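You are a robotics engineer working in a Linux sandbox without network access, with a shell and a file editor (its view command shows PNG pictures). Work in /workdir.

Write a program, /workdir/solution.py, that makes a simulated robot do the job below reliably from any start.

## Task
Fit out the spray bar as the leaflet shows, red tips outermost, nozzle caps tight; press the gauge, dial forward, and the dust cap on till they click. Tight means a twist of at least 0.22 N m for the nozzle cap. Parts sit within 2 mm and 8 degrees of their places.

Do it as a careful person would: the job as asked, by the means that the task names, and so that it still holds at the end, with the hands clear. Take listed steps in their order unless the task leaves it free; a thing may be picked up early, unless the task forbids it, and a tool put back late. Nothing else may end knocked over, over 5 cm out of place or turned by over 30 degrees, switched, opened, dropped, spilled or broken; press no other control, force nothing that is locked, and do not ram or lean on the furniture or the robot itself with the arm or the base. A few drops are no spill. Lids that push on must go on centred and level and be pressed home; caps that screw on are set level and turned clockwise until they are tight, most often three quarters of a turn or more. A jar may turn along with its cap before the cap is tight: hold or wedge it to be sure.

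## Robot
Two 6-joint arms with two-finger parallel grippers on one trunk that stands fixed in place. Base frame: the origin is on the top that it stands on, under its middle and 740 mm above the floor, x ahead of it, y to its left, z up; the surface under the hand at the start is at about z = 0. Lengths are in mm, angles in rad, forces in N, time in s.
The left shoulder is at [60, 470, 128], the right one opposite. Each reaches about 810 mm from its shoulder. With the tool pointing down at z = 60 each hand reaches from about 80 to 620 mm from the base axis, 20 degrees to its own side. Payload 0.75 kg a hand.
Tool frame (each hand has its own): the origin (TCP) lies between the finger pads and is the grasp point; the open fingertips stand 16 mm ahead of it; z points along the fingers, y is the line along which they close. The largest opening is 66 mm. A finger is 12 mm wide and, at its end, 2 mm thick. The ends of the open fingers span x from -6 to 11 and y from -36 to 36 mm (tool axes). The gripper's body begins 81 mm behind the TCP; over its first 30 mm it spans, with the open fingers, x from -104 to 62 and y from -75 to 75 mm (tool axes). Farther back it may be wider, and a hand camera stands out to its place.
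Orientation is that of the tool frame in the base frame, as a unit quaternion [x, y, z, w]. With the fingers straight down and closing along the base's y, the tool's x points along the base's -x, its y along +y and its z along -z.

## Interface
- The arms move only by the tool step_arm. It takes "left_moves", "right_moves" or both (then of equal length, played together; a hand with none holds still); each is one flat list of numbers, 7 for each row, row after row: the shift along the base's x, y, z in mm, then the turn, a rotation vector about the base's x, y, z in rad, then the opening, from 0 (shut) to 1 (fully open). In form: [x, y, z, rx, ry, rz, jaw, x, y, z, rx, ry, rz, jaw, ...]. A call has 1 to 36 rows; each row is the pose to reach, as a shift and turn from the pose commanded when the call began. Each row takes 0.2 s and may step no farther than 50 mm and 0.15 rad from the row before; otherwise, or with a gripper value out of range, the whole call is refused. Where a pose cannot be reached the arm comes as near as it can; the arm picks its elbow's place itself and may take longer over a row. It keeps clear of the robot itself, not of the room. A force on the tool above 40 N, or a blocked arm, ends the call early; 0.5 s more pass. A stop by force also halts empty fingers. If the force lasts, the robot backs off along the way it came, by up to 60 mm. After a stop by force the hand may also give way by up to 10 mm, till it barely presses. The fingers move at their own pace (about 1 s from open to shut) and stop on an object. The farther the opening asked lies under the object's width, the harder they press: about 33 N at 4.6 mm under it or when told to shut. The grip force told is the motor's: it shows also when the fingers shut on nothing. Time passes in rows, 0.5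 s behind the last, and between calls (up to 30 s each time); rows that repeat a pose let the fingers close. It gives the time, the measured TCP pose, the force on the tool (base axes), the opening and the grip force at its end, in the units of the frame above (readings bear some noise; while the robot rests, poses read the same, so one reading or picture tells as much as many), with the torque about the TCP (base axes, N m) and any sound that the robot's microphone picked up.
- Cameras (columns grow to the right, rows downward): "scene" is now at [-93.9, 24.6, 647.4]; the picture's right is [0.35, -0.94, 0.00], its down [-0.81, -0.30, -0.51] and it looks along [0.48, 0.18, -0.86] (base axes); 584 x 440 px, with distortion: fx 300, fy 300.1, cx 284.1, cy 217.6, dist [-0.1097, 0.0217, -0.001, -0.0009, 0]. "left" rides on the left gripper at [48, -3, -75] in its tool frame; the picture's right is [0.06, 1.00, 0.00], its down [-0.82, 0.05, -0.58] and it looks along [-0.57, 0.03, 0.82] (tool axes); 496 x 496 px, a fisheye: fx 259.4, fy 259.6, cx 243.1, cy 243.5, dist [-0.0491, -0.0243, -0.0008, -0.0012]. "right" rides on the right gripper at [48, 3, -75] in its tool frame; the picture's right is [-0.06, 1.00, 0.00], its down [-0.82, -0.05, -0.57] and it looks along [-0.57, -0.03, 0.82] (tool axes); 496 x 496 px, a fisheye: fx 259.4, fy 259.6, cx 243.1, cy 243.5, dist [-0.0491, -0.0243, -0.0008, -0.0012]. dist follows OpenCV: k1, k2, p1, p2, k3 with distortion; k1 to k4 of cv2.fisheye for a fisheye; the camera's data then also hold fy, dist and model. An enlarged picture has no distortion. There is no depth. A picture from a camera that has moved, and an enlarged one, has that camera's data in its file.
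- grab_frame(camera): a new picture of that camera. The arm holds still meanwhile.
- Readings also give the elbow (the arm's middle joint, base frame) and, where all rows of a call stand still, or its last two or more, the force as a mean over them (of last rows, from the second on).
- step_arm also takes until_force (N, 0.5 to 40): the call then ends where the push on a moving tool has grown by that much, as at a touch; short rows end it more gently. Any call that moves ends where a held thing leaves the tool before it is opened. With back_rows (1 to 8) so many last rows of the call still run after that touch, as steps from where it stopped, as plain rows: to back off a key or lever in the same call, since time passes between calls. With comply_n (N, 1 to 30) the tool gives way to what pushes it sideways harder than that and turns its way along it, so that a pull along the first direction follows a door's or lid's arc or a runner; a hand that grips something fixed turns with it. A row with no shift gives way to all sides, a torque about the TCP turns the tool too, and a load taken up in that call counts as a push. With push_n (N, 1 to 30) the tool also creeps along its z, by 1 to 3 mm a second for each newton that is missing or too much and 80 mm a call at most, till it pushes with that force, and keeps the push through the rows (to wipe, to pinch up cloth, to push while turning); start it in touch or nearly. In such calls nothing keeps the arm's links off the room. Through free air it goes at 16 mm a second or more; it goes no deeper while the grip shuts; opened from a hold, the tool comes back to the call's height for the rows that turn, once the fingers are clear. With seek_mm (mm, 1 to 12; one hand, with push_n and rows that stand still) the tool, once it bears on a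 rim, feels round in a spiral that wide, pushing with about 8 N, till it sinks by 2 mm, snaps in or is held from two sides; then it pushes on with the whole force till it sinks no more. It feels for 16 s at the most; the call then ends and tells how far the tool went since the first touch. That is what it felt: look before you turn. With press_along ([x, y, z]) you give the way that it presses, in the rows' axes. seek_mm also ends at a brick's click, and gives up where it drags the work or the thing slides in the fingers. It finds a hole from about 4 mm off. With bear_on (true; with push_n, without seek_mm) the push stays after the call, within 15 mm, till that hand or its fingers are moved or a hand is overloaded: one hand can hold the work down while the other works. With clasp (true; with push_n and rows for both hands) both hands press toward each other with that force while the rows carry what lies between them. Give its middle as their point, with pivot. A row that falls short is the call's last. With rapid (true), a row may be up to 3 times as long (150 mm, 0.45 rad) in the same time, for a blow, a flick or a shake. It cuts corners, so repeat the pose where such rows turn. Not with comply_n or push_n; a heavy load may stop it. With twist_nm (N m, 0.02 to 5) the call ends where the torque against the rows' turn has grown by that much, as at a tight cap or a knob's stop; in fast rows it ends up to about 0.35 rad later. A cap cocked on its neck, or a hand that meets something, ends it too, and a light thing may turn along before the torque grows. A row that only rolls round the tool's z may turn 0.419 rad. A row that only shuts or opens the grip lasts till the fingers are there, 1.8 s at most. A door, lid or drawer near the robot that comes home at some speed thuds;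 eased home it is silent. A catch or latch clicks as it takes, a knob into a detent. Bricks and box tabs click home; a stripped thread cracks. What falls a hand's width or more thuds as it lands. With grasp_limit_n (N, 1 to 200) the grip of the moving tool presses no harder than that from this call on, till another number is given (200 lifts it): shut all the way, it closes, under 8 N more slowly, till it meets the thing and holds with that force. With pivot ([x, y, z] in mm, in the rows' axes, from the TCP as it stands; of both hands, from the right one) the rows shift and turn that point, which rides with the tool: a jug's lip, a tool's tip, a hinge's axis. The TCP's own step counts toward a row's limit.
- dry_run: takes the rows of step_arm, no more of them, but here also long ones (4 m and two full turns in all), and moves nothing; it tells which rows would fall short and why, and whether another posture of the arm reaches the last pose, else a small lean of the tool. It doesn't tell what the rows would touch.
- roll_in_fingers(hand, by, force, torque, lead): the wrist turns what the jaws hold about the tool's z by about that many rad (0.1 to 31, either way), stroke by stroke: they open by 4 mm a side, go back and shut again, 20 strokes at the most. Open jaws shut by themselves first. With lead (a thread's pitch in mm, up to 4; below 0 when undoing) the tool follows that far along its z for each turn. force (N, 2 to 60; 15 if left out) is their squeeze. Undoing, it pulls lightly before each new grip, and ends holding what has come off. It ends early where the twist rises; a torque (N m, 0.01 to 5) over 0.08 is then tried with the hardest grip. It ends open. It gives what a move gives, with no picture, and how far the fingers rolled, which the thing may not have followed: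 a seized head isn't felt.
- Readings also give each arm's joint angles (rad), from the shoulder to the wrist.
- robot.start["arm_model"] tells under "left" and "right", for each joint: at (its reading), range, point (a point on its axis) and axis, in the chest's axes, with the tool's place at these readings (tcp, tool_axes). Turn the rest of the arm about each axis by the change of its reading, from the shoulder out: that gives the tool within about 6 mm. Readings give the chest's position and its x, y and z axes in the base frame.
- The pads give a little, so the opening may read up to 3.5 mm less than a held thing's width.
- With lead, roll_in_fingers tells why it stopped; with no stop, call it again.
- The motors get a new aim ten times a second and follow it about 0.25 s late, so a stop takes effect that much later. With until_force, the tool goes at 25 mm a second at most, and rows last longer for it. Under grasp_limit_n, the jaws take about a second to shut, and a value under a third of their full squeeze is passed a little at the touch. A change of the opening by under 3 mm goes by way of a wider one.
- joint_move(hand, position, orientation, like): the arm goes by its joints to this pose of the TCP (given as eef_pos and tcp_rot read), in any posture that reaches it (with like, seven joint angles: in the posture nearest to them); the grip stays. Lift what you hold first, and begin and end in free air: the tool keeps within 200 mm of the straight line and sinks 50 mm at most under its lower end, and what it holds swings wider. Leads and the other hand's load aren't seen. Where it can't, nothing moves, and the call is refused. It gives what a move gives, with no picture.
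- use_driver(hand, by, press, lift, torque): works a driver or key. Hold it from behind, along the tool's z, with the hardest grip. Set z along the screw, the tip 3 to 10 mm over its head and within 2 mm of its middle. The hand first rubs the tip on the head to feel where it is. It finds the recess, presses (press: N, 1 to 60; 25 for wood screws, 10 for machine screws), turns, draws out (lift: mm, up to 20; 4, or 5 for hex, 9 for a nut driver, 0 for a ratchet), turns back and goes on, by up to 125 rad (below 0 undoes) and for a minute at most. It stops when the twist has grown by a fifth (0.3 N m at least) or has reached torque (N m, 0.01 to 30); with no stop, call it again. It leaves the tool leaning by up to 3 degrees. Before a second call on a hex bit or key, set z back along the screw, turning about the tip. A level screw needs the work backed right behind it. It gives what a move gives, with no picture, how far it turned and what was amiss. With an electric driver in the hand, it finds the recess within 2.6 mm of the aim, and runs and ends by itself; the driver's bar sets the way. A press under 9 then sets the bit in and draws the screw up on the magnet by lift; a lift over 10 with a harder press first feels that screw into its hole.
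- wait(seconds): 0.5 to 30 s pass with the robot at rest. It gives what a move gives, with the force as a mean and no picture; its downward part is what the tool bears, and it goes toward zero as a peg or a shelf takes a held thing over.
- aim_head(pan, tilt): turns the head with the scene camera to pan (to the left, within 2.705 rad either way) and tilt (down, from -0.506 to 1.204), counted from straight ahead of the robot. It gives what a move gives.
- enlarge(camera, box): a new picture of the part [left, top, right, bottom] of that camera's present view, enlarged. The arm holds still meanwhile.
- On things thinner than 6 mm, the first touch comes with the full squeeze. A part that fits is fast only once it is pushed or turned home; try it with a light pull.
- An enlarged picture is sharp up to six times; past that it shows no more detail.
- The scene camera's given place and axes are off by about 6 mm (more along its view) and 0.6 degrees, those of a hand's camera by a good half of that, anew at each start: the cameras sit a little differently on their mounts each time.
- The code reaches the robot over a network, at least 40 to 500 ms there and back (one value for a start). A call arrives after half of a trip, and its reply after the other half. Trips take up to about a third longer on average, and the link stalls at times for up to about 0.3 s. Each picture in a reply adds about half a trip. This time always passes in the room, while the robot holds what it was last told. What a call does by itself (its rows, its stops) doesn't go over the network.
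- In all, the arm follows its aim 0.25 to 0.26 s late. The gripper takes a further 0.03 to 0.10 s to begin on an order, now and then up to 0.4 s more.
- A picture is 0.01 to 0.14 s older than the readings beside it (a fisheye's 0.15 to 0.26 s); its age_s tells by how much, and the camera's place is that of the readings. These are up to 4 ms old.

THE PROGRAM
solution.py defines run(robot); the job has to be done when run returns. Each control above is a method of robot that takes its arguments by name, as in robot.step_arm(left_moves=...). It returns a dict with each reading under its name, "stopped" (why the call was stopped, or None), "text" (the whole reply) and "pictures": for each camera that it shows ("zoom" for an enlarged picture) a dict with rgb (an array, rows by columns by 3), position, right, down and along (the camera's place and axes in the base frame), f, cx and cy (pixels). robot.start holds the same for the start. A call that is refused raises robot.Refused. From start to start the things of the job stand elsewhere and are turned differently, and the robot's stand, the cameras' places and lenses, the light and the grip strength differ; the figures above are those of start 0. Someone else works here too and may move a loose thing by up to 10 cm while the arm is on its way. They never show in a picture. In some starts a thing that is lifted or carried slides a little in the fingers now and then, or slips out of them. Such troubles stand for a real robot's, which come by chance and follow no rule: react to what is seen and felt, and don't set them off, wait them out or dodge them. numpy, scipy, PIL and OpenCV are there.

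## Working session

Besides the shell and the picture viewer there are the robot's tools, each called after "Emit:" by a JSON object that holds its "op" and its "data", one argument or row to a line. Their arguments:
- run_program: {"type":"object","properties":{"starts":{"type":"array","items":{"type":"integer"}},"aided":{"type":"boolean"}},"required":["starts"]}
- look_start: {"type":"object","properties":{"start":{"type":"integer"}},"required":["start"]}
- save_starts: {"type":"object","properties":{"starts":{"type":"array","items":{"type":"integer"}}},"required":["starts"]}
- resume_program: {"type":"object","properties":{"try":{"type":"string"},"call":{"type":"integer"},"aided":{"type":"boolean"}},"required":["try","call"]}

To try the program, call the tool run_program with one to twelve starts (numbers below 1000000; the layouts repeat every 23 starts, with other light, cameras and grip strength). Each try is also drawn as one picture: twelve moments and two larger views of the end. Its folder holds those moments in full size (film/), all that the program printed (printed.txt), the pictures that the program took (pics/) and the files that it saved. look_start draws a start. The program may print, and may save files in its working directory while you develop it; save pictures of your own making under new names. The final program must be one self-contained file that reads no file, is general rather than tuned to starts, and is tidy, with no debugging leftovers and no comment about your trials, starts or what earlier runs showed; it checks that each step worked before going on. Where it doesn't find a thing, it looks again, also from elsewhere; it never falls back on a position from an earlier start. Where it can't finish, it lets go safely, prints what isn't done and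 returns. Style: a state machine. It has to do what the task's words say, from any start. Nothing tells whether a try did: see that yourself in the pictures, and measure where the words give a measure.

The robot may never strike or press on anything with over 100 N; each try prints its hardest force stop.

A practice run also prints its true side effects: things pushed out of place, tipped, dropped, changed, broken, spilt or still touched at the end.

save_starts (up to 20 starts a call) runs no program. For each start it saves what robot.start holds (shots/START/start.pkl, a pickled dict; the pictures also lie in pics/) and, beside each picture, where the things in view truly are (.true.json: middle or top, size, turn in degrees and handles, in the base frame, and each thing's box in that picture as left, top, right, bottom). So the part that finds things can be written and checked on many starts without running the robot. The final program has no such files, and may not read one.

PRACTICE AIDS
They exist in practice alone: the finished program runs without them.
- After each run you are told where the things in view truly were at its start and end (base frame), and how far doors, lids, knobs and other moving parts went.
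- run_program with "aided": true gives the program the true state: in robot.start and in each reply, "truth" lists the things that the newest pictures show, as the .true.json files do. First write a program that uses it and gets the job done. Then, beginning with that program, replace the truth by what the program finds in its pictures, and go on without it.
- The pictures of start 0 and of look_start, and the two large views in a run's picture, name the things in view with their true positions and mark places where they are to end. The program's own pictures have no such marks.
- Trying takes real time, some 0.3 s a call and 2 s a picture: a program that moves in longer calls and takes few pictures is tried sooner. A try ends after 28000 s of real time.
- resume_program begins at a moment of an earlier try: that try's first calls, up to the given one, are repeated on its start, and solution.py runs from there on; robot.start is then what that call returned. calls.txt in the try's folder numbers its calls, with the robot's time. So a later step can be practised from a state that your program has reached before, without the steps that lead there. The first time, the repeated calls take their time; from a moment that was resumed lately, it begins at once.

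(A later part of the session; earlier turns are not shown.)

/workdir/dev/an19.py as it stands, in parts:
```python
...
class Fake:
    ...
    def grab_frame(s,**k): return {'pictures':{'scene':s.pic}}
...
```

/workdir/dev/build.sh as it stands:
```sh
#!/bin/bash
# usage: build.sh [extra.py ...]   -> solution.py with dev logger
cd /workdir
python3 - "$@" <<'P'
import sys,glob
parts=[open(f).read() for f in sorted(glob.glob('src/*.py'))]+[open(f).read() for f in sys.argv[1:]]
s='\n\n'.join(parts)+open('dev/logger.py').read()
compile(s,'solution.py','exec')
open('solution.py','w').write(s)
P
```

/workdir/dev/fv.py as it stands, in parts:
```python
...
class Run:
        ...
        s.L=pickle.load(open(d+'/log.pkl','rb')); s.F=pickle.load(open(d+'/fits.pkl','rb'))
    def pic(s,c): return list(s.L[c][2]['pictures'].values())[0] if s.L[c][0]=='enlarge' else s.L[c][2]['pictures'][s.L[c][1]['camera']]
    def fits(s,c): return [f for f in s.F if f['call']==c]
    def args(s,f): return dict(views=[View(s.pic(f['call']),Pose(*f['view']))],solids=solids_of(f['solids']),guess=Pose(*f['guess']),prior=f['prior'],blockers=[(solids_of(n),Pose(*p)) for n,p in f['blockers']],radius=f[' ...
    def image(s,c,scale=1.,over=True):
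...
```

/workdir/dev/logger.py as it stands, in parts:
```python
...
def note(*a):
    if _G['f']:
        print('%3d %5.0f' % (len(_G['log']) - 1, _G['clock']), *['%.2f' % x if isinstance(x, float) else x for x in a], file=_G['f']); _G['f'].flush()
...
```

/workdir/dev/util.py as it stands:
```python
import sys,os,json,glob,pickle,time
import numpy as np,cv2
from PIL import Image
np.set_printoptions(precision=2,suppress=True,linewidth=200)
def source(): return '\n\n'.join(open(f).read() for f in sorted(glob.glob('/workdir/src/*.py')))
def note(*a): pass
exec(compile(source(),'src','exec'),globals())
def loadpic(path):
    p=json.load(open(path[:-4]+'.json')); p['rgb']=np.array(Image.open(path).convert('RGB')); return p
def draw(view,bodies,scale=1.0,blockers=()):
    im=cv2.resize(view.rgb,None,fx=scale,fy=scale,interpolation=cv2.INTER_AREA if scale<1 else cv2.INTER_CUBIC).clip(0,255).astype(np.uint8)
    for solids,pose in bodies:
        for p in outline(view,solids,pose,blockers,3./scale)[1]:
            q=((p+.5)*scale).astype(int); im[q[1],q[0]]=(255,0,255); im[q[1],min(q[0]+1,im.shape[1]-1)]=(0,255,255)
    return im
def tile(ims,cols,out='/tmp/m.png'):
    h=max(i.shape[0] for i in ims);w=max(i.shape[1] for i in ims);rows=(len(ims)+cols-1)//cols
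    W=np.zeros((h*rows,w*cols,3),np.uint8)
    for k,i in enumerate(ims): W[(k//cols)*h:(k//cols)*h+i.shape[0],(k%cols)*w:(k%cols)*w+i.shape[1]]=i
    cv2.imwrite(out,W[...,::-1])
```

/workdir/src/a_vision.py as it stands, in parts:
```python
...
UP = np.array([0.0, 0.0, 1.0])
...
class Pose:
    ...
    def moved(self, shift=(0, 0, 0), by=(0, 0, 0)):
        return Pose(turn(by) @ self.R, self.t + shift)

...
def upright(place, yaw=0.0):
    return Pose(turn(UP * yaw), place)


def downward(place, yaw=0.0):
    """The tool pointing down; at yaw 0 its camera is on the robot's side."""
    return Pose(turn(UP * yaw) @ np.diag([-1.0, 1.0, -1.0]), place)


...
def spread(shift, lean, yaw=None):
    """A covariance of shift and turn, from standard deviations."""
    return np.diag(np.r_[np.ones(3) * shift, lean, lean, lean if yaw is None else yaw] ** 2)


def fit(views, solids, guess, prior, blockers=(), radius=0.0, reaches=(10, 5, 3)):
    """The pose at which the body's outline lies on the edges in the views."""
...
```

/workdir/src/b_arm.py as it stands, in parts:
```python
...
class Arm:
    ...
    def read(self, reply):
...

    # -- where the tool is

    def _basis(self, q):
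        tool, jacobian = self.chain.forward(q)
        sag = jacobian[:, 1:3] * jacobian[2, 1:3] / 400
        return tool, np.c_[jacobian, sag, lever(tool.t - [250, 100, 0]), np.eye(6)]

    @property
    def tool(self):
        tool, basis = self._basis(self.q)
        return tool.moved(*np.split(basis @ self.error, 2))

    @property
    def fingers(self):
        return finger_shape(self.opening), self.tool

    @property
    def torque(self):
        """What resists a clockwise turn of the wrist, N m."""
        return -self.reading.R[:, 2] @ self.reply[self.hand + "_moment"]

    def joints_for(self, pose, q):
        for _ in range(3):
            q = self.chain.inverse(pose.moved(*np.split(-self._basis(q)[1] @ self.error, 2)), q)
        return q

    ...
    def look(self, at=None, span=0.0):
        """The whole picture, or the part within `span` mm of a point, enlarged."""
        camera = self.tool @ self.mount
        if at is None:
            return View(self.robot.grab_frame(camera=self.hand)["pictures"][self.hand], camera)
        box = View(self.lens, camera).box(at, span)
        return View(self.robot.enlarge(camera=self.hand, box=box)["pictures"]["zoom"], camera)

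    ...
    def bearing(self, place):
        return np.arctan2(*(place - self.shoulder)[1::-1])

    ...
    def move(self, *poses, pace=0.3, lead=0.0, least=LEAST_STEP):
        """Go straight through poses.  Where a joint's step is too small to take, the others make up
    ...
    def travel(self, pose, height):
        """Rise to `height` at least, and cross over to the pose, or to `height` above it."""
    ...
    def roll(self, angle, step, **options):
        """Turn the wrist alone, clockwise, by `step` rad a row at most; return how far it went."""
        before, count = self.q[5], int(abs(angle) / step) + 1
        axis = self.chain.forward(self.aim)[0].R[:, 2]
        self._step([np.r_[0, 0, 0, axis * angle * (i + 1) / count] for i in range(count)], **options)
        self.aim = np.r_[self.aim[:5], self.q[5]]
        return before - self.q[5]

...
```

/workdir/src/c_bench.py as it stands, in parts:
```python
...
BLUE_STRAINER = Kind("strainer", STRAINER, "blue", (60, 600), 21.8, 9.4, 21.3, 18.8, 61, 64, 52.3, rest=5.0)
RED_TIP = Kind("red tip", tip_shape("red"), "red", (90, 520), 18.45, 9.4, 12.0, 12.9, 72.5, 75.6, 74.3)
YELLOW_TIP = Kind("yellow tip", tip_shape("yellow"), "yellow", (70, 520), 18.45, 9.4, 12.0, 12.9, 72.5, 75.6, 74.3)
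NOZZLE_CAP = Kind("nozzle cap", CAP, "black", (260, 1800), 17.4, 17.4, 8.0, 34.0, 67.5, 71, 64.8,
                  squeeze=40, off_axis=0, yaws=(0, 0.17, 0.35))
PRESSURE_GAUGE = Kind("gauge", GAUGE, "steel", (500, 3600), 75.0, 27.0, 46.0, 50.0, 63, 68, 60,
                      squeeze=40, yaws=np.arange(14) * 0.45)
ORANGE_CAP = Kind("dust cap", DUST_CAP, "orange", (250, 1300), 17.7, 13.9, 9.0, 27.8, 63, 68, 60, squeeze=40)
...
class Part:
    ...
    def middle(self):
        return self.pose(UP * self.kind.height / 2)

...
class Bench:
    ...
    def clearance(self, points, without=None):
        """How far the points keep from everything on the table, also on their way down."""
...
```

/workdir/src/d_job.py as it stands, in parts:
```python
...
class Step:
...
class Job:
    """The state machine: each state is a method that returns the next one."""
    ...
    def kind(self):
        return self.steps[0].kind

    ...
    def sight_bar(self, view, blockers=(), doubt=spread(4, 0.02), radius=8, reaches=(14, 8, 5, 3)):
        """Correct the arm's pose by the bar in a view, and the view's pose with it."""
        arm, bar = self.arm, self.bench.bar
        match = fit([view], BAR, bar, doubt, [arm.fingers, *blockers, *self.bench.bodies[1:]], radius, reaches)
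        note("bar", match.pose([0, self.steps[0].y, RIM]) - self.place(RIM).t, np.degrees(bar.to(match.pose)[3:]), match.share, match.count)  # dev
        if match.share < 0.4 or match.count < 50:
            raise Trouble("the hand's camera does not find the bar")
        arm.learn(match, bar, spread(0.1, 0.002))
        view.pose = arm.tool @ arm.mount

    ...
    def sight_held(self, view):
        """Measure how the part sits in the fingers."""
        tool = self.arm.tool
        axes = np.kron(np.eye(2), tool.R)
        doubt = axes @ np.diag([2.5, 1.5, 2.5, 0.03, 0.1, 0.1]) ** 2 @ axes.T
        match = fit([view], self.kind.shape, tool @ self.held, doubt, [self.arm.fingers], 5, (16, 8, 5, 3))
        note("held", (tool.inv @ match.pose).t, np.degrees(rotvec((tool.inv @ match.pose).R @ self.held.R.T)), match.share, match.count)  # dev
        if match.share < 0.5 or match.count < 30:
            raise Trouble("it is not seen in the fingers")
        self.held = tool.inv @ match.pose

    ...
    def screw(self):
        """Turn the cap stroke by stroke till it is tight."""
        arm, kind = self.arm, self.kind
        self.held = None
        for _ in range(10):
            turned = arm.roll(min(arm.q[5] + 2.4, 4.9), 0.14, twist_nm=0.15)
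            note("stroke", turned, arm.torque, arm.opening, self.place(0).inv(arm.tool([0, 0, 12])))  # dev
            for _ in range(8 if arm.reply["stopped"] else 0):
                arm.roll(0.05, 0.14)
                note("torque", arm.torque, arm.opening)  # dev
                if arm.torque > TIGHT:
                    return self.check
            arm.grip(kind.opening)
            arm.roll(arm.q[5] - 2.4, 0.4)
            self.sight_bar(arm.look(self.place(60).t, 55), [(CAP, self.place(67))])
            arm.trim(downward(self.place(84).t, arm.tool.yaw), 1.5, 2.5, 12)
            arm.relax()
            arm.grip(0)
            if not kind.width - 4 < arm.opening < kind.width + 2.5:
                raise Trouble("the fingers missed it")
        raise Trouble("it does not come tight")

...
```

View /tmp/m.png

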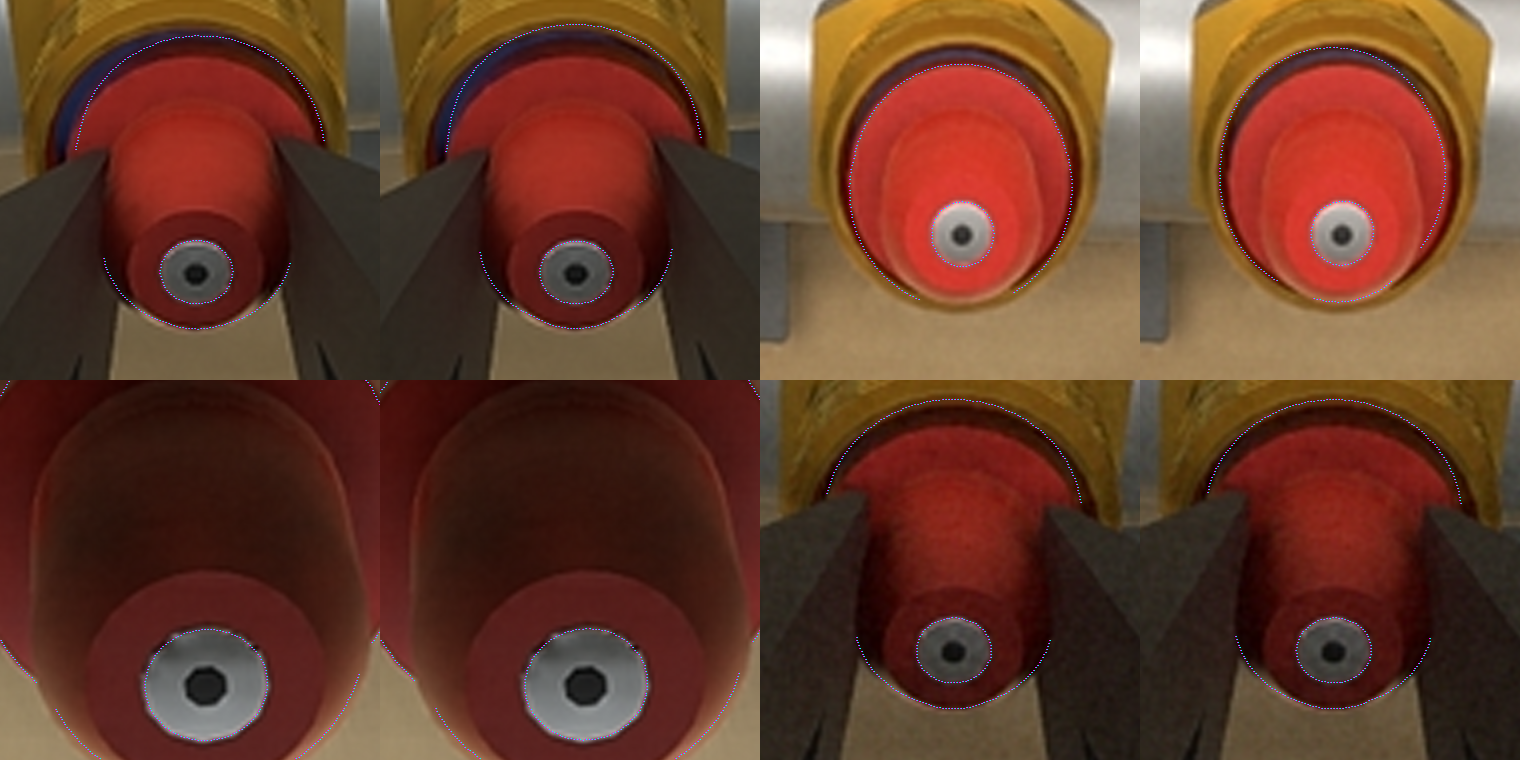

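```bash
cd /workdir && python3 - <<'E'
p='src/b_arm.py'; s=open(p).read()
s=s.replace('''    def joints_for(self, pose, q):''','''    @property
    def wound(self):
        """How far the wrist is turned clockwise from its middle."""
        return self.q[5] * np.sign(self.chain.axes[5] @ self.chain.end.R[:, 2])

    def joints_for(self, pose, q):''')
s=s.replace('''        before, count = self.q[5], int(abs(angle) / step) + 1''','''        before, count = self.wound, int(abs(angle) / step) + 1''')
s=s.replace('return before - self.q[5]','return self.wound - before')
open(p,'w').write(s)
p='src/d_job.py'; s=open(p).read()
s=s.replace('min(arm.q[5] + 2.4, 4.9)','min(2.4 - arm.wound, 4.9)').replace('arm.roll(arm.q[5] - 2.4, 0.4)','arm.roll(-2.4 - arm.wound, 0.4)')
s=s.replace('if match.share < 0.4 or match.count < 50:','if match.share < 0.27 or match.count < 40:')
s=s.replace('''        match = fit([view], self.kind.shape, tool @ self.held, doubt, [self.arm.fingers], 5, (16, 8, 5, 3))
''','''        for radius, reaches in ((0, (4, 3)), (5, (16, 8, 5, 3))):
            match = fit([view], self.kind.shape, tool @ self.held, doubt, [self.arm.fingers], radius, reaches)
            if match.share > 0.62:
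                break
''')
open(p,'w').write(s)
p='src/c_bench.py'; s=open(p).read()
s=s.replace('18.45, 9.4, 12.0, 12.9','18.45, 9.4, 13.3, 12.9')
open(p,'w').write(s)
E
cd dev; cat > an27.py <<'E'
from fv import *
import collections
res=collections.defaultdict(list)
for d in sys.argv[1:]:
    R=Run(d); prev=None
    for f in R.F:
        if f['reaches']!=(16,8,5,3) or f['solids']=='BAR': continue
        a=R.args(f); wide=fit(**a); m=fit(**dict(a,radius=0,reaches=(4,3))); g=a['guess']
        low=g.t[2]<77 and g.t[2]>40
        res[(f['solids'][-6:],low)].append(np.r_[f['call'],m.share,wide.share,np.linalg.norm(m.pose.t-g.t),np.linalg.norm(wide.pose.t-g.t),np.linalg.norm(m.pose.t-wide.pose.t)])
for k,v in res.items():
    v=np.array(v); acc=v[:,1]>.62
    print(k,len(v),'accepted',acc.sum(),'narrow share',np.percentile(v[:,1],[0,10,50]),'diff',np.percentile(v[acc,5],[50,90,100]))
    print(v[acc&(v[:,5]>.6)])
E
python3 an27.py 015_start0 015_start5 015_start15 015_start19
```

```text
('rainer', np.False_) 33 accepted 32 narrow share [0.35 0.77 0.81] diff [0.03 0.08 0.11]
[]
('rainer', np.True_) 16 accepted 16 narrow share [0.79 0.8  0.84] diff [0.02 0.1  0.13]
[]
('ed tip', np.False_) 13 accepted 13 narrow share [0.93 0.96 1.  ] diff [0.02 0.07 0.16]
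[]
('ed tip', np.True_) 7 accepted 7 narrow share [0.82 0.83 0.92] diff [0.07 1.1  2.15]
[[278.     0.82   0.89   0.37   1.79   2.15]]
('ow tip', np.False_) 20 accepted 20 narrow share [0.96 0.98 1.  ] diff [0.02 0.14 0.45]
[]
('ow tip', np.True_) 8 accepted 8 narrow share [0.83 0.84 0.89] diff [0.07 0.59 0.94]
[[108.     0.96   0.76   2.97   2.08   0.94]]
('le cap', np.False_) 23 accepted 23 narrow share [0.92 0.94 0.96] diff [0.01 0.04 0.3 ]
[]
('le cap', np.True_) 9 accepted 9 narrow share [0.75 0.77 0.81] diff [0.01 0.02 0.03]
[]
('gauge', np.False_) 2 accepted 2 narrow share [0.91 0.92 0.96] diff [0.01 0.01 0.01]
[]
('gauge', np.True_) 1 accepted 1 narrow share [0.91 0.91 0.91] diff [0.07 0.07 0.07]
[]
('st cap', np.False_) 4 accepted 4 narrow share [0.84 0.86 0.91] diff [0.03 0.15 0.19]
[]
('st cap', np.True_) 1 accepted 1 narrow share [0.82 0.82 0.82] diff [1.54 1.54 1.54]
[[619.     0.82   0.81   0.06   1.51   1.54]]
```

```bash
cd /workdir && cat > dev/x3.py <<'E'
def leaflet_steps():
    return [Step(k, y) for k, y in ((BLUE_STRAINER, 108), (RED_TIP, 108), (YELLOW_TIP, 108), (NOZZLE_CAP, 108), (ORANGE_CAP, -176), (PRESSURE_GAUGE, 176))]

def _drop(self):
    arm, kind = self.arm, self.kind
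    rng = np.random.default_rng(int(arm.tool.t[0] * 1000))
    spots = np.array([[x, y, 0.0] for x in range(130, 460, 10) for y in range(-400, 600, 10)])
    reach = np.linalg.norm((spots - arm.shoulder)[:, :2], axis=1)
    room = self.bench.clearance(spots[:, None], self.plan.part)
    spot = spots[np.argmax(np.minimum(room, 110) - np.maximum(reach - 420, 0) - np.maximum(250 - reach, 0))]
    pose = downward(spot + 150 * UP, arm.bearing(spot)).moved(by=rng.normal(size=3) * [0.2, 0.2, 0])
    arm.travel(pose, 160)
    arm.jaw = kind.opening
    try:
        arm.move(pose.moved(np.r_[rng.normal(size=2) * 30, 10]), pace=0.5)
    except Trouble:
        pass
    note('DROP', spot, arm.heard); arm.heard = ''
    self.held = None
    arm.travel(arm.home, 200)
    r = arm.robot.grab_frame(camera='scene')
    name = {'strainer': 'blue strainer', 'red tip': 'red cone tip', 'yellow tip': 'yellow cone tip', 'gauge': 'pressure gauge', 'dust cap': 'orange dust cap'}.get(kind.name, kind.name)
    ts = [t for t in r['truth'] if t['name'] == name]
    if ts:
        t = min(ts, key=lambda t: np.linalg.norm(np.array(t['centre']) - spot))
        c = np.array(t['centre'], float)
        note('LANDED', kind.name, c - spot, t)
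        a = min(self.arms, key=lambda a: np.linalg.norm(a.shoulder - c))
        if np.linalg.norm(a.shoulder - c) < 560 and c[2] > 0:
            a.jaw = kind.opening
            a.travel(downward(c, a.bearing(c)), 150)
            v = a.look(c, 60)
            fit([v], kind.shape, upright(c), spread(1, 1), [a.fingers], 0, (3,))
            note('PIC', kind.name, c)
            a.travel(a.home, 150)
    self.steps.pop(0)
    return self.choose if self.steps else None
Job.offer = Job.ferry = _drop
E
dev/build.sh dev/x3.py
```

```text
(no output)
```

Emit:
{"op": "run_program", "data": {
  "starts": [1,2,4,6,7,9],
  "aided": true
}}

```text
start 1: the program ran to its end; ended at 206 s after 119 calls; force stops 0; side effects: none; picture: runs/016_start1/film.png
truly, at the start (base frame, mm): blue strainer middle [126.0, 282.0, 16.0], turned -65.0 degrees; blue strainer middle [147.0, 236.0, 16.0], turned -65.0 degrees; blue strainer middle [168.0, 191.0, 16.0], turned -65.0 degrees; blue strainer middle [189.0, 145.0, 16.0], turned -65.0 degrees; red cone tip middle [251.0, 161.0, 10.0], turned -113.0 degrees; yellow cone tip middle [243.0, -53.0, 10.0], turned -53.0 degrees; yellow cone tip middle [122.0, 12.0, 10.0], turned -59.0 degrees; red cone tip middle [229.0, 69.0, 10.0], turned -69.0 degrees; nozzle cap middle [194.0, -202.0, 9.0], turned -69.0 degrees; nozzle cap middle [335.0, -71.0, 9.0], turned -69.0 degrees; nozzle cap middle [445.0, -180.0, 9.0], turned -99.0 degrees; nozzle cap middle [387.0, -150.0, 9.0], turned -98.0 degrees; pressure gauge middle [426.0, 363.0, 38.0], turned -59.0 degrees; orange dust cap middle [328.0, 490.0, 9.0], turned -57.0 degrees; strainer rack middle [157.0, 213.0, 7.0], turned -65.0 degrees; leaflet middle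 [617.0, 394.0, 133.0], turned -79.0 degrees
truly, at the end (base frame, mm): blue strainer middle [370.0, 536.0, 8.0], turned 55.0 degrees; blue strainer middle [147.0, 236.0, 16.0], turned -65.0 degrees; blue strainer middle [168.0, 190.0, 16.0], turned -65.0 degrees; blue strainer middle [189.0, 145.0, 16.0], turned -65.0 degrees; red cone tip middle [251.0, 161.0, 10.0], turned -113.0 degrees; yellow cone tip middle [243.0, -53.0, 10.0], turned -53.0 degrees; yellow cone tip middle [375.0, 563.0, 10.0], turned 35.0 degrees; red cone tip middle [402.0, 670.0, 10.0], turned -73.0 degrees; nozzle cap middle [68.0, -156.0, 9.0], turned 81.0 degrees; nozzle cap middle [335.0, -71.0, 9.0], turned -69.0 degrees; nozzle cap middle [445.0, -180.0, 9.0], turned -99.0 degrees; nozzle cap middle [387.0, -150.0, 9.0], turned -98.0 degrees; pressure gauge middle [402.0, 329.0, 12.0], turned -132.0 degrees; orange dust cap middle [481.0, 445.0, 13.0], turned -74.0 degrees; strainer rack middle [157.0, 213.0, 7.0], turned -65.0 degrees; leaflet middle [617.0, 394.0, 133.0], turned -79.0 degrees

start 2: the program ran to its end; ended at 214 s after 141 calls; force stops 0; side effects: none; picture: runs/016_start2/film.png
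truly, at the start (base frame, mm): blue strainer middle [187.0, 381.0, 16.0], turned -118.0 degrees; blue strainer middle [163.0, 337.0, 16.0], turned -118.0 degrees; blue strainer middle [139.0, 293.0, 16.0], turned -118.0 degrees; blue strainer middle [115.0, 249.0, 16.0], turned -118.0 degrees; red cone tip middle [122.0, 166.0, 10.0], turned -98.0 degrees; yellow cone tip middle [216.0, -36.0, 10.0], turned -61.0 degrees; yellow cone tip middle [280.0, -90.0, 10.0], turned -68.0 degrees; red cone tip middle [173.0, 56.0, 10.0], turned -114.0 degrees; nozzle cap middle [106.0, -175.0, 9.0], turned -55.0 degrees; nozzle cap middle [134.0, -42.0, 9.0], turned -54.0 degrees; nozzle cap middle [451.0, -50.0, 9.0], turned -122.0 degrees; nozzle cap middle [384.0, -238.0, 9.0], turned -116.0 degrees; pressure gauge middle [286.0, 449.0, 38.0], turned -100.0 degrees; orange dust cap middle [216.0, 509.0, 9.0], turned -124.0 degrees; leaflet middle [489.0, 373.0, 133.0], turned -102.0 degrees; strainer rack middle [151.0, 315.0, 7.0], turned -118.0 degrees
truly, at the end (base frame, mm): blue strainer middle [187.0, 382.0, 16.0], turned -119.0 degrees; blue strainer middle [163.0, 338.0, 16.0], turned -119.0 degrees; blue strainer middle [139.0, 294.0, 16.0], turned -119.0 degrees; blue strainer middle [267.0, 562.0, 11.0], turned -85.0 degrees; red cone tip middle [122.0, 166.0, 10.0], turned -98.0 degrees; yellow cone tip middle [141.0, 0.0, 10.0], turned -57.0 degrees; yellow cone tip middle [280.0, -90.0, 10.0], turned -68.0 degrees; red cone tip middle [289.0, 623.0, 8.0], turned 18.0 degrees; nozzle cap middle [106.0, -175.0, 9.0], turned -55.0 degrees; nozzle cap middle [72.0, 114.0, 9.0], turned 71.0 degrees; nozzle cap middle [451.0, -50.0, 9.0], turned -122.0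 degrees; nozzle cap middle [384.0, -238.0, 9.0], turned -116.0 degrees; pressure gauge middle [382.0, 493.0, 12.0], turned 35.0 degrees; orange dust cap middle [-86.0, 118.0, 13.0], turned 26.0 degrees; leaflet middle [489.0, 373.0, 133.0], turned -102.0 degrees; strainer rack middle [151.0, 316.0, 7.0], turned -119.0 degrees
gauge: the left arm was stopped: stopped in row 1 (left hand): the held thing left the tool; the commanded pose is now the measured one

start 4: the program ran to its end; ended at 193 s after 117 calls; force stops 0; side effects: none; picture: runs/016_start4/film.png
truly, at the start (base frame, mm): blue strainer middle [48.0, 268.0, 16.0], turned -70.0 degrees; blue strainer middle [65.0, 221.0, 16.0], turned -70.0 degrees; blue strainer middle [82.0, 174.0, 16.0], turned -70.0 degrees; blue strainer middle [99.0, 127.0, 16.0], turned -70.0 degrees; red cone tip middle [224.0, 126.0, 10.0], turned -81.0 degrees; yellow cone tip middle [129.0, 10.0, 10.0], turned -127.0 degrees; yellow cone tip middle [278.0, -85.0, 10.0], turned -96.0 degrees; red cone tip middle [111.0, 64.0, 10.0], turned -65.0 degrees; nozzle cap middle [74.0, -33.0, 9.0], turned -88.0 degrees; nozzle cap middle [271.0, -8.0, 9.0], turned -103.0 degrees; nozzle cap middle [405.0, -108.0, 9.0], turned -105.0 degrees; nozzle cap middle [262.0, -248.0, 9.0], turned -77.0 degrees; pressure gauge middle [305.0, 414.0, 38.0], turned -87.0 degrees; orange dust cap middle [162.0, 342.0, 9.0], turned -111.0 degrees; leaflet middle [524.0, 476.0, 133.0], turned -108.0 degrees; strainer rack middle [74.0, 197.0, 7.0], turned -70.0 degrees
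truly, at the end (base frame, mm): blue strainer middle [48.0, 268.0, 16.0], turned -70.0 degrees; blue strainer middle [290.0, 535.0, 8.0], turned 22.0 degrees; blue strainer middle [82.0, 174.0, 16.0], turned -70.0 degrees; blue strainer middle [99.0, 127.0, 16.0], turned -70.0 degrees; red cone tip middle [260.0, 591.0, 8.0], turned -80.0 degrees; yellow cone tip middle [262.0, 757.0, 10.0], turned -111.0 degrees; yellow cone tip middle [278.0, -85.0, 10.0], turned -96.0 degrees; red cone tip middle [111.0, 64.0, 10.0], turned -65.0 degrees; nozzle cap middle [74.0, -33.0, 9.0], turned -88.0 degrees; nozzle cap middle [271.0, -8.0, 9.0], turned -103.0 degrees; nozzle cap middle [192.0, -121.0, 9.0], turned 20.0 degrees; nozzle cap middle [262.0, -248.0, 9.0], turned -77.0 degrees; pressure gauge middle [397.0, 597.0, 12.0], turned 83.0 degrees; orange dust cap middle [393.0, 636.0, 9.0], turned 97.0 degrees; leaflet middle [524.0, 476.0, 133.0], turned -108.0 degrees; strainer rack middle [74.0, 197.0, 7.0], turned -70.0 degrees

start 6: the program ran to its end; ended at 401 s after 242 calls; force stops 0; side effects: none; picture: runs/016_start6/film.png
truly, at the start (base frame, mm): blue strainer middle [177.0, 319.0, 16.0], turned -125.0 degrees; blue strainer middle [148.0, 278.0, 16.0], turned -125.0 degrees; blue strainer middle [120.0, 237.0, 16.0], turned -125.0 degrees; blue strainer middle [91.0, 196.0, 16.0], turned -125.0 degrees; red cone tip middle [165.0, 137.0, 10.0], turned -123.0 degrees; yellow cone tip middle [120.0, -47.0, 10.0], turned -81.0 degrees; yellow cone tip middle [180.0, -55.0, 10.0], turned -64.0 degrees; red cone tip middle [234.0, 33.0, 10.0], turned -120.0 degrees; nozzle cap middle [151.0, -177.0, 9.0], turned -62.0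 degrees; nozzle cap middle [356.0, -16.0, 9.0], turned -61.0 degrees; nozzle cap middle [261.0, -148.0, 9.0], turned -106.0 degrees; nozzle cap middle [261.0, -214.0, 9.0], turned -99.0 degrees; pressure gauge middle [272.0, 404.0, 38.0], turned -117.0 degrees; orange dust cap middle [177.0, 381.0, 9.0], turned -72.0 degrees; leaflet middle [478.0, 406.0, 133.0], turned -86.0 degrees; strainer rack middle [134.0, 257.0, 7.0], turned -125.0 degrees
truly, at the end (base frame, mm): blue strainer middle [177.0, 319.0, 16.0], turned -125.0 degrees; blue strainer middle [148.0, 278.0, 16.0], turned -125.0 degrees; blue strainer middle [152.0, 628.0, 8.0], turned 2.0 degrees; blue strainer middle [91.0, 196.0, 16.0], turned -125.0 degrees; red cone tip middle [150.0, 41.0, 8.0], turned -153.0 degrees; yellow cone tip middle [120.0, -47.0, 10.0], turned -81.0 degrees; yellow cone tip middle [174.0, 716.0, 8.0], turned 22.0 degrees; red cone tip middle [234.0, 33.0, 10.0], turned -120.0 degrees; nozzle cap middle [151.0, -177.0, 9.0], turned -62.0 degrees; nozzle cap middle [356.0, -16.0, 9.0], turned -61.0 degrees; nozzle cap middle [275.0, -326.0, 9.0], turned -151.0 degrees; nozzle cap middle [261.0, -214.0, 9.0], turned -99.0 degrees; pressure gauge middle [272.0, 404.0, 38.0], turned -117.0 degrees; orange dust cap middle [177.0, 381.0, 9.0], turned -72.0 degrees; leaflet middle [478.0, 406.0, 133.0], turned -86.0 degrees; strainer rack middle [134.0, 257.0, 7.0], turned -125.0 degrees
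dust cap: the fingers missed it
dust cap: the fingers missed it
dust cap: the fingers missed it
dust cap: the fingers missed it
dust cap: the fingers missed it
dust cap: the fingers missed it
dust cap: the fingers missed it
dust cap: the fingers missed it
dust cap: the fingers missed it
dust cap: the fingers missed it
Not done: dust cap, -176 mm along the bar
Not done: gauge, +176 mm along the bar

start 7: the program ran to its end; ended at 203 s after 121 calls; force stops 0; side effects: none; picture: runs/016_start7/film.png
truly, at the start (base frame, mm): blue strainer middle [55.0, 310.0, 16.0], turned -74.0 degrees; blue strainer middle [68.0, 262.0, 16.0], turned -74.0 degrees; blue strainer middle [82.0, 214.0, 16.0], turned -74.0 degrees; blue strainer middle [96.0, 166.0, 16.0], turned -74.0 degrees; red cone tip middle [209.0, 139.0, 10.0], turned -93.0 degrees; yellow cone tip middle [135.0, -5.0, 10.0], turned -89.0 degrees; yellow cone tip middle [248.0, 25.0, 10.0], turned -59.0 degrees; red cone tip middle [198.0, 48.0, 10.0], turned -110.0 degrees; nozzle cap middle [265.0, -57.0, 9.0], turned -98.0 degrees; nozzle cap middle [215.0, -153.0, 9.0], turned -75.0 degrees; nozzle cap middle [344.0, -165.0, 9.0], turned -86.0 degrees; nozzle cap middle [260.0, -241.0, 9.0], turned -82.0 degrees; pressure gauge middle [254.0, 377.0, 38.0], turned -87.0 degrees; orange dust cap middle [221.0, 488.0, 9.0], turned -75.0 degrees; leaflet middle [446.0, 411.0, 133.0], turned -89.0 degrees; strainer rack middle [75.0, 238.0, 7.0], turned -74.0 degrees
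truly, at the end (base frame, mm): blue strainer middle [204.0, 302.0, 11.0], turned 2.0 degrees; blue strainer middle [68.0, 262.0, 16.0], turned -74.0 degrees; blue strainer middle [82.0, 214.0, 16.0], turned -74.0 degrees; blue strainer middle [96.0, 166.0, 16.0], turned -74.0 degrees; red cone tip middle [209.0, 139.0, 10.0], turned -93.0 degrees; yellow cone tip middle [137.0, -7.0, 10.0], turned -88.0 degrees; yellow cone tip middle [57.0, 49.0, 10.0], turned 47.0 degrees; red cone tip middle [118.0, -5.0, 8.0], turned -147.0 degrees; nozzle cap middle [267.0, -63.0, 9.0], turned -97.0 degrees; nozzle cap middle [215.0, -153.0, 9.0], turned -75.0 degrees; nozzle cap middle [536.0, -502.0, 9.0], turned 0.0 degrees; nozzle cap middle [260.0, -241.0, 9.0], turned -82.0 degrees; pressure gauge middle [124.0, 92.0, 12.0], turned -118.0 degrees; orange dust cap middle [267.0, -29.0, 13.0], turned -22.0 degrees; leaflet middle [446.0, 411.0, 133.0], turned -89.0 degrees; strainer rack middle [75.0, 238.0, 7.0], turned -74.0 degrees

start 9: the program ran to its end; ended at 196 s after 117 calls; force stops 0; side effects: none; picture: runs/016_start9/film.png
truly, at the start (base frame, mm): blue strainer middle [91.0, 296.0, 16.0], turned -75.0 degrees; blue strainer middle [103.0, 248.0, 16.0], turned -75.0 degrees; blue strainer middle [116.0, 200.0, 16.0], turned -75.0 degrees; blue strainer middle [129.0, 151.0, 16.0], turned -75.0 degrees; red cone tip middle [190.0, 86.0, 10.0], turned -104.0 degrees; yellow cone tip middle [86.0, 57.0, 10.0], turned -79.0 degrees; yellow cone tip middle [162.0, -92.0, 10.0], turned -125.0 degrees; red cone tip middle [131.0, 60.0, 10.0], turned -53.0 degrees; nozzle cap middle [100.0, -68.0, 9.0], turned -88.0 degrees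; nozzle cap middle [250.0, -57.0, 9.0], turned -104.0 degrees; nozzle cap middle [433.0, -158.0, 9.0], turned -104.0 degrees; nozzle cap middle [353.0, -143.0, 9.0], turned -67.0 degrees; pressure gauge middle [331.0, 485.0, 38.0], turned -70.0 degrees; orange dust cap middle [262.0, 410.0, 9.0], turned -77.0 degrees; leaflet middle [578.0, 382.0, 133.0], turned -70.0 degrees; strainer rack middle [110.0, 224.0, 7.0], turned -75.0 degrees
truly, at the end (base frame, mm): blue strainer middle [91.0, 296.0, 16.0], turned -75.0 degrees; blue strainer middle [103.0, 248.0, 16.0], turned -75.0 degrees; blue strainer middle [116.0, 200.0, 16.0], turned -75.0 degrees; blue strainer middle [306.0, 565.0, 8.0], turned 41.0 degrees; red cone tip middle [277.0, 589.0, 8.0], turned 47.0 degrees; yellow cone tip middle [357.0, 208.0, 10.0], turned -105.0 degrees; yellow cone tip middle [162.0, -92.0, 10.0], turned -125.0 degrees; red cone tip middle [131.0, 60.0, 10.0], turned -53.0 degrees; nozzle cap middle [399.0, 291.0, 9.0], turned -56.0 degrees; nozzle cap middle [250.0, -57.0, 9.0], turned -104.0 degrees; nozzle cap middle [433.0, -158.0, 9.0], turned -104.0 degrees; nozzle cap middle [353.0, -143.0, 9.0], turned -67.0 degrees; pressure gauge middle [456.0, 477.0, 36.0], turned -56.0 degrees; orange dust cap middle [454.0, 583.0, 13.0], turned 82.0 degrees; leaflet middle [587.0, 389.0, 133.0], turned -73.0 degrees; strainer rack middle [110.0, 224.0, 7.0], turned -75.0 degrees
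```

```bash
cd /workdir; grep -h LANDED runs/016*/dev.txt | sed -E "s/ *[0-9]+ +[0-9]+ LANDED //; s/\{'name.*'tilt': ([0-9.]+).*/ tilt \1/" | sort | paste - - | column -t -s$'\t'; grep -B7 -A3 "left the tool" runs/016_start2/dev.txt | head -24| cut -c1-150; grep -B7 -m2 "missed it" runs/016_start6/dev.txt | cut -c1-150; cd dev; python3 - <<'E'
from fv import *
import re
ims=[]
for s in (1,2,4,6,7,9):
    R=Run('016_start%d'%s)
    for l in open('/workdir/runs/016_start%d/dev.txt'%s):
        if ' PIC ' in l:
            c=int(l.split()[0]); im=R.image(c,1,False); im=im[124:372,124:372].copy() if 'gauge' not in l else cv2.resize(im,(248,248))
            cv2.putText(im,'%d:%d'%(s,c),(4,16),0,.5,(255,255,255),1); ims.append((l.split()[3],im))
tile([i for k,i in sorted(ims,key=lambda x:x[0])],7)
E
```

```text
110   171 STATE inspect gauge
112   174 part [286.25 447.51   2.88] [6.06 5.28 2.88] [ 0.01 -9.72] 0.94 133
113   176 STATE grasp gauge
115   177 part [286.16 446.89   2.22] [-0.09 -0.62 -0.66] [ 0.24 -9.78] 0.97 124
118   182 grasp miss [-0.55  0.12 -0.58 -0.    0.    0.01]
119   183 opening 49.00 32.70
120   185 STATE _drop gauge
121   186 STOPPED stopped in row 1 (left hand): the held thing left the tool; the commanded pose is now the measured one
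121   186 TROUBLE the left arm was stopped: stopped in row 1 (left hand): the held thing left the tool; the commanded pose is now the measured one
121   186 STATE recover gauge
123   189 STATE withdraw gauge
124   191 STATE choose gauge
 87   145 plan left [179.56 379.42   0.  ] 6.08 0.00 -120.00
 87   145 STATE inspect dust cap
 89   152 part [181.7  379.91   1.37] [2.15 0.49 1.37] [0.26 0.5 ] 0.99 68
 89   152 STATE grasp dust cap
 91   154 part [181.14 379.65   1.57] [-0.56 -0.26  0.2 ] [ 0.35 -1.52] 1.00 137
 97   161 grasp miss [  1.63  -0.92 -68.13  -0.    -0.01   0.01]
 98   162 opening 0.00 23.50
 98   162 TROUBLE the fingers missed it
--
103   171 plan left [179.44 379.33   0.  ] 6.04 0.00 -120.00
103   171 STATE inspect dust cap
105   177 part [181.71 379.79   1.57] [2.26 0.45 1.57] [ 0.36 -0.25] 1.00 72
105   177 STATE grasp dust cap
107   179 part [181.33 379.58   1.75] [-0.38 -0.21  0.18] [ 0.47 -1.77] 1.00 138
113   186 grasp miss [  1.21   0.01 -65.13  -0.    -0.01   0.  ]
114   188 opening 0.00 21.40
114   188 TROUBLE the fingers missed itbash: column: command not found
```

View /tmp/m.png

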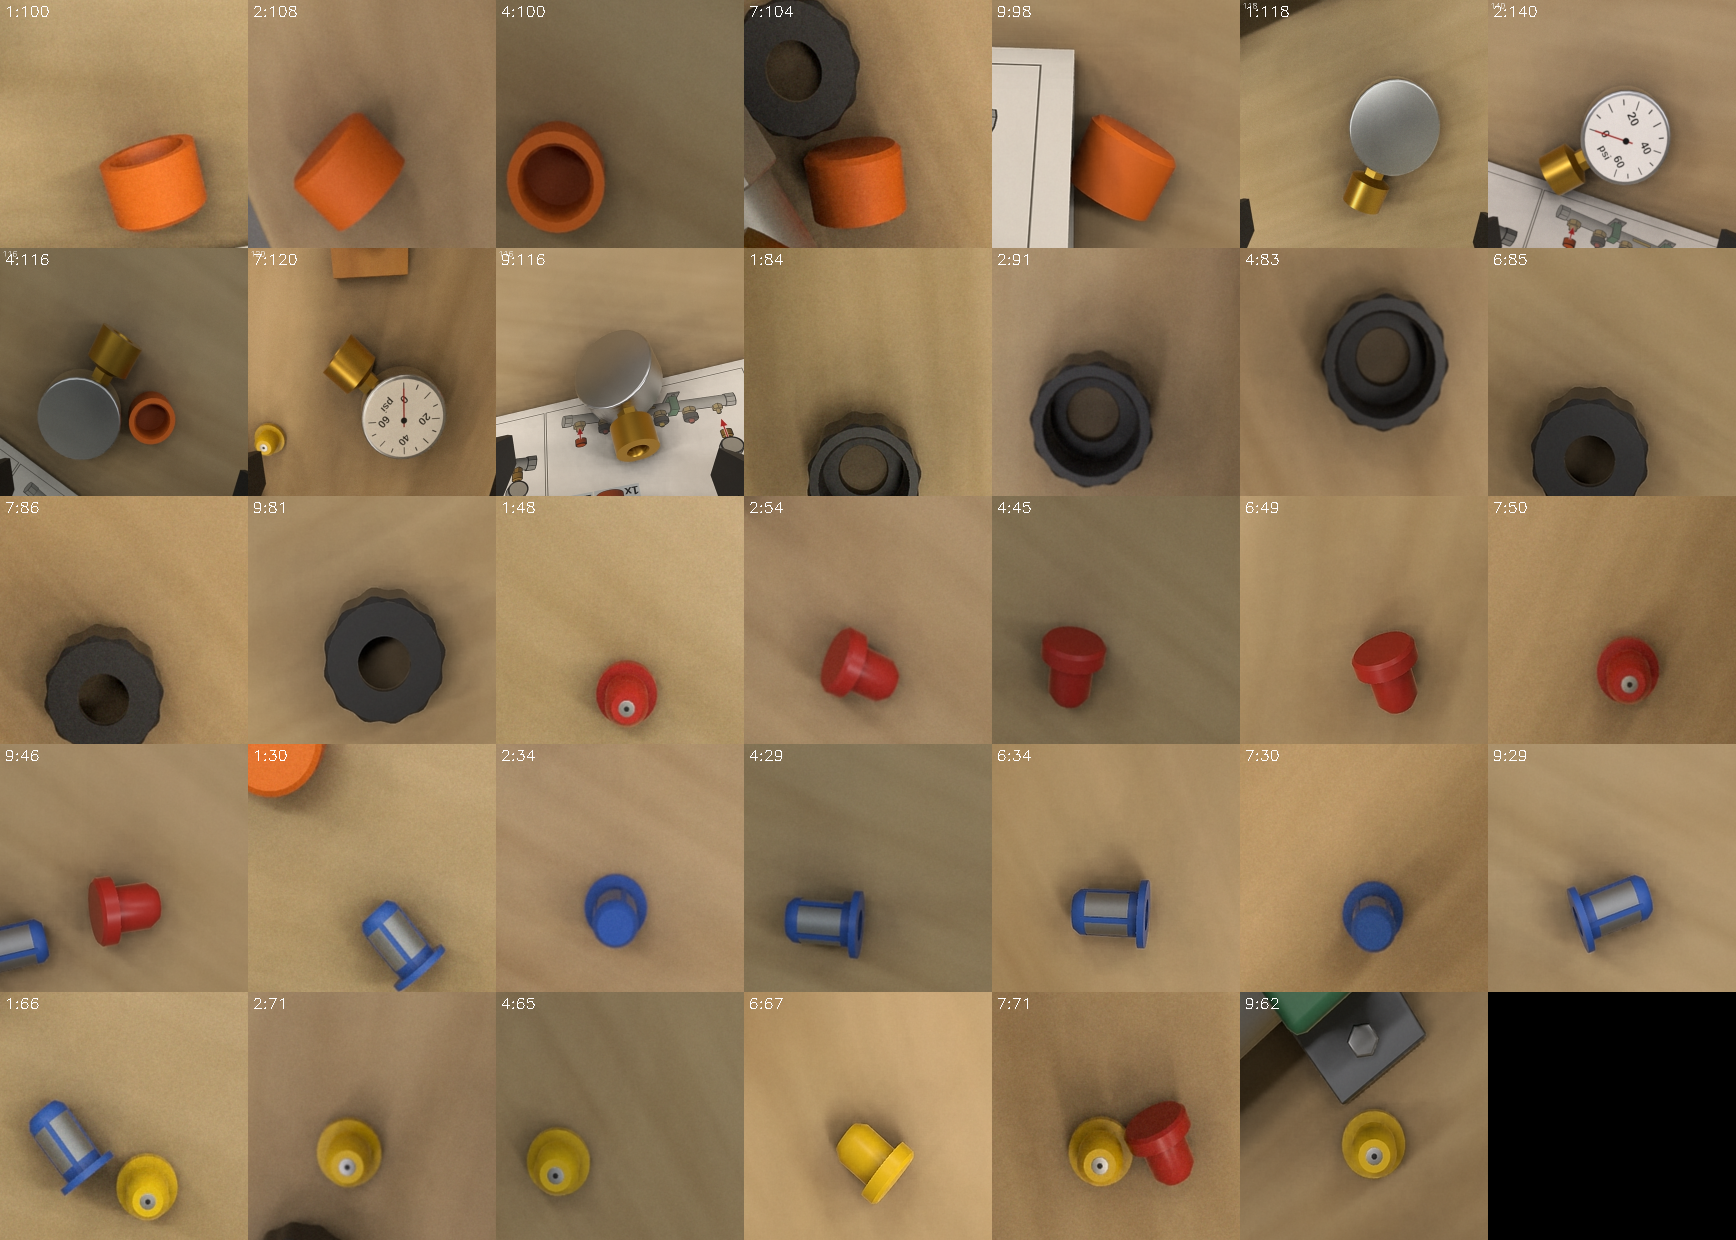

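```bash
cd /workdir && grep -h LANDED runs/016*/dev.txt | sed -E "s/ *[0-9]+ +[0-9]+ LANDED //; s/\{'name.*'tilt': ([0-9.]+).*/ tilt \1/" | sort | paste - - -; sed -n '/^124 /,$p' runs/016_start2/dev.txt | cut -c1-140 | head -12; cd dev; python3 - <<'E'
from fv import *
R=Run('016_start2')
for c in range(119,125):
    n,kw,r=R.L[c]
    rows=np.array(kw.get('left_moves',[0]*7)).reshape(-1,7)
    print(c,n,len(rows),rows[0],r['clock'],np.array(r['left_eef_pos']),r['left_opening'],r['left_grip_force'],r.get('heard'),[t for t in r.get('truth',[]) if 'gauge' in t['name']])
R=Run('016_start6')
for c in range(90,95):
    n,kw,r=R.L[c]
    rows=np.array(kw.get('left_moves',[0]*7)).reshape(-1,7)
    print(c,n,len(rows),rows[-1],np.array(r['left_eef_pos']),r['left_joint angles'],r['text'].split('head pan')[1][20:400])
E
```

```text
dust cap [ 117. -109.   13.]  tilt 90	dust cap [-256.   38.   13.]  tilt 90	dust cap [171. -45.  13.]  tilt 90
dust cap [49. 29.  9.]  tilt 180	dust cap [94. -7. 13.]  tilt 90	gauge [ 72. -17.  12.]  tilt 91
gauge [ 87. 107.  12.]  tilt 91	gauge [-18.  -1.  12.]  tilt 91	gauge [-26.  12.  12.]  tilt 91
gauge [126.  -3.  36.]  tilt 141	nozzle cap [ -1. -19.   9.]  tilt 0	nozzle cap [-30. 129.   9.]  tilt 0
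nozzle cap [-5. 24.  9.]  tilt 0	nozzle cap [-62.  64.   9.]  tilt 180	nozzle cap [-97.  33.   9.]  tilt 180
nozzle cap [62. 89.  9.]  tilt 180	red tip [ 20. -29.   8.]  tilt 105	red tip [-11.  33.   8.]  tilt 105
red tip [-20.   1.   8.]  tilt 105	red tip [-3. -1.  8.]  tilt 105	red tip [12. 80. 10.]  tilt 0
red tip [59. 59. 10.]  tilt 0	strainer [ 10. -55.   8.]  tilt 81	strainer [ 26. -25.   8.]  tilt 81
strainer [-20. -54.   8.]  tilt 81	strainer [-33. -28.  11.]  tilt 180	strainer [-98.  38.   8.]  tilt 81
strainer [24. 52. 11.]  tilt 180	yellow tip [ -43. -102.   10.]  tilt 0	yellow tip [-13. -87.  10.]  tilt 0
yellow tip [-15. -27.  10.]  tilt 0	yellow tip [-19. -70.  10.]  tilt 0	yellow tip [-76. 126.   8.]  tilt 105
yellow tip [-88. 167.  10.]  tilt 0		
124   191 STATE choose gauge
125   191 plan left [287.76 439.79  -0.  ] 8.15 0.26 -0.00
125   191 STATE inspect gauge
127   194 part [292.34 445.02   2.57] [4.57 5.23 2.57] [  0.11 -14.33] 0.96 135
128   196 STATE grasp gauge
130   197 part [293.05 444.27   2.24] [ 0.72 -0.75 -0.33] [  0.21 -14.36] 0.97 122
132   200 grasp miss [ 0.66  1.06  0.7  -0.   -0.   -0.01]
133   202 opening 48.60 32.40
134   204 STATE _drop gauge
136   207 DROP [310. 510.   0.] thud
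138   209 LANDED gauge [ 72. -17.  12.] {'name': 'pressure gauge', 'centre': [382.0, 493.0, 12.0], 'size': [50.0, 25.0, 75.0], 'yaw': 35.0, 
140   212 PIC gauge [382. 493.  12.]
119 step_arm 1 [0. 0. 0. 0. 0. 0. 0.] 183.2 [286.4 449.2  62. ] 49.0 32.7 None [{'name': 'pressure gauge', 'centre': [286.0, 449.0, 38.0], 'size': [50.0, 25.0, 75.0], 'yaw': -100.0, 'tilt': 0, 'foot_top_z': [0.0, 75.0]}]
120 step_arm 5 [ 1.42 -0.1   3.94 -0.   -0.01 -0.    0.  ] 184.8 [290.4 448.5  95. ] 1.7 3.6 None [{'name': 'pressure gauge', 'centre': [293.0, 447.0, 38.0], 'size': [50.0, 25.0, 75.0], 'yaw': -105.0, 'tilt': 1, 'foot_top_z': [0.0, 76.0]}]
121 step_arm 7 [ 2.55 -0.13  2.66 -0.   -0.01  0.    0.  ] 185.6 [290.2 448.8  95.2] 0.0 26.1 None [{'name': 'pressure gauge', 'centre': [292.0, 447.0, 38.0], 'size': [50.0, 25.0, 75.0], 'yaw': -104.0, 'tilt': 0, 'foot_top_z': [0.0, 75.0]}]
122 step_arm 1 [0. 0. 0. 0. 0. 0. 1.] 187.2 [290.  449.2  95.3] 66.0 0.0 None [{'name': 'pressure gauge', 'centre': [292.0, 447.0, 38.0], 'size': [50.0, 25.0, 75.0], 'yaw': -104.0, 'tilt': 0, 'foot_top_z': [0.0, 75.0]}]
123 step_arm 4 [ 1.72 -0.03  5.21 -0.   -0.02 -0.    1.  ] 188.6 [289.8 448.8 119.6] 66.0 0.0 None [{'name': 'pressure gauge', 'centre': [292.0, 447.0, 38.0], 'size': [50.0, 25.0, 75.0], 'yaw': -104.0, 'tilt': 0, 'foot_top_z': [0.0, 75.0]}]
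124 step_arm 7 [-0.1   0.08  0.13  0.    0.   -0.    1.  ] 190.6 [273.7 433.6 300.3] 66.0 0.0 None [{'name': 'pressure gauge', 'centre': [292.0, 447.0, 38.0], 'size': [50.0, 25.0, 75.0], 'yaw': -104.0, 'tilt': 0, 'foot_top_z': [0.0, 75.0]}]
90 step_arm 6 [   0.13    1.24 -107.48    0.03   -0.     -0.01    0.69] [177.2 381.8  92.3] [0.646, -0.62, 0.0, 2.583, 0.0, 1.201, -1.496] ]Traceback (most recent call last):
  File "<stdin>", line 11, in <module>
KeyError: 'left_eef_pos'
```

```bash
cd /workdir/dev; python3 - <<'E'
from fv import *
R=Run('016_start6')
for c in (92,93,94):
    n,kw,r=R.L[c]
    rows=np.array(kw.get('left_moves',[0]*7)).reshape(-1,7)
    print(c,n,len(rows),rows[-1],np.array(r['left_eef_pos']),r['left_joint angles'],r['text'].split('head pan')[1][20:400])
print([k for k in r if k not in('text','pictures','truth')])
# all distinct tails of replies in recent runs
import re,collections
tails=collections.Counter()
for d in glob.glob('/workdir/runs/01[56]*'):
    for n,kw,r in Run(d).L:
        if isinstance(r,dict) and 'head pan' in r.get('text',''):
            for l in r['text'].split('head pan')[1].split('\n')[1:]: tails[re.sub(r'-?[\d.]+','#',l)[:200]]+=1
for k,v in tails.most_common(14): print(v,k)
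ims=[R.image(89,1),R.image(91,1),cv2.resize(R.pic(87)['rgb'],None,fx=1.13,fy=1.13)]
tile(ims,3)
E
```

```text
92 step_arm 8 [ -1.19   0.11 -69.22   0.    -0.01  -0.     0.69] [176.7 381.6  91.8] [0.649, -0.62, 0.0, 2.585, -0.002, 1.199, -1.492] ]
93 step_arm 8 [ -0.7    0.3  -68.72  -0.    -0.01  -0.     0.69] [176.5 381.7  91.6] [0.651, -0.62, 0.0, 2.587, -0.002, 1.199, -1.492] ]
94 step_arm 8 [ -0.49   0.2  -68.53  -0.    -0.01   0.     0.69] [176.4 381.8  91.4] [0.651, -0.62, 0.0, 2.587, -0.002, 1.199, -1.492] ]
['stopped', 'clock', 'left_eef_pos', 'left_tcp_rot', 'left_wrist_force', 'left_moment', 'left_opening', 'left_grip_force', 'left_joint angles', 'left_elbow', 'left hand out of reach, approached as far as the arm can', 'right_eef_pos', 'right_tcp_rot', 'right_wrist_force', 'right_moment', 'right_opening', 'right_grip_force', 'right_joint angles', 'right_elbow', "left joints allow a turn about the tool's z of", 'chest position', 'chest axes', 'head pan, tilt']
149 stops so far: #, the hardest at # N
31 heard: thud
7 stopped in row # (left hand): the torque grew by the amount asked; the commanded pose is now the measured one
2 heard: snap
1 stopped in row # (left hand): the held thing left the tool; the commanded pose is now the measured one
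1 stopped in row # (left hand): the force on the tool passed its limit at # N (the readings are from after the stop); the commanded pose is now the measured one
1 heard: thud, thud
```

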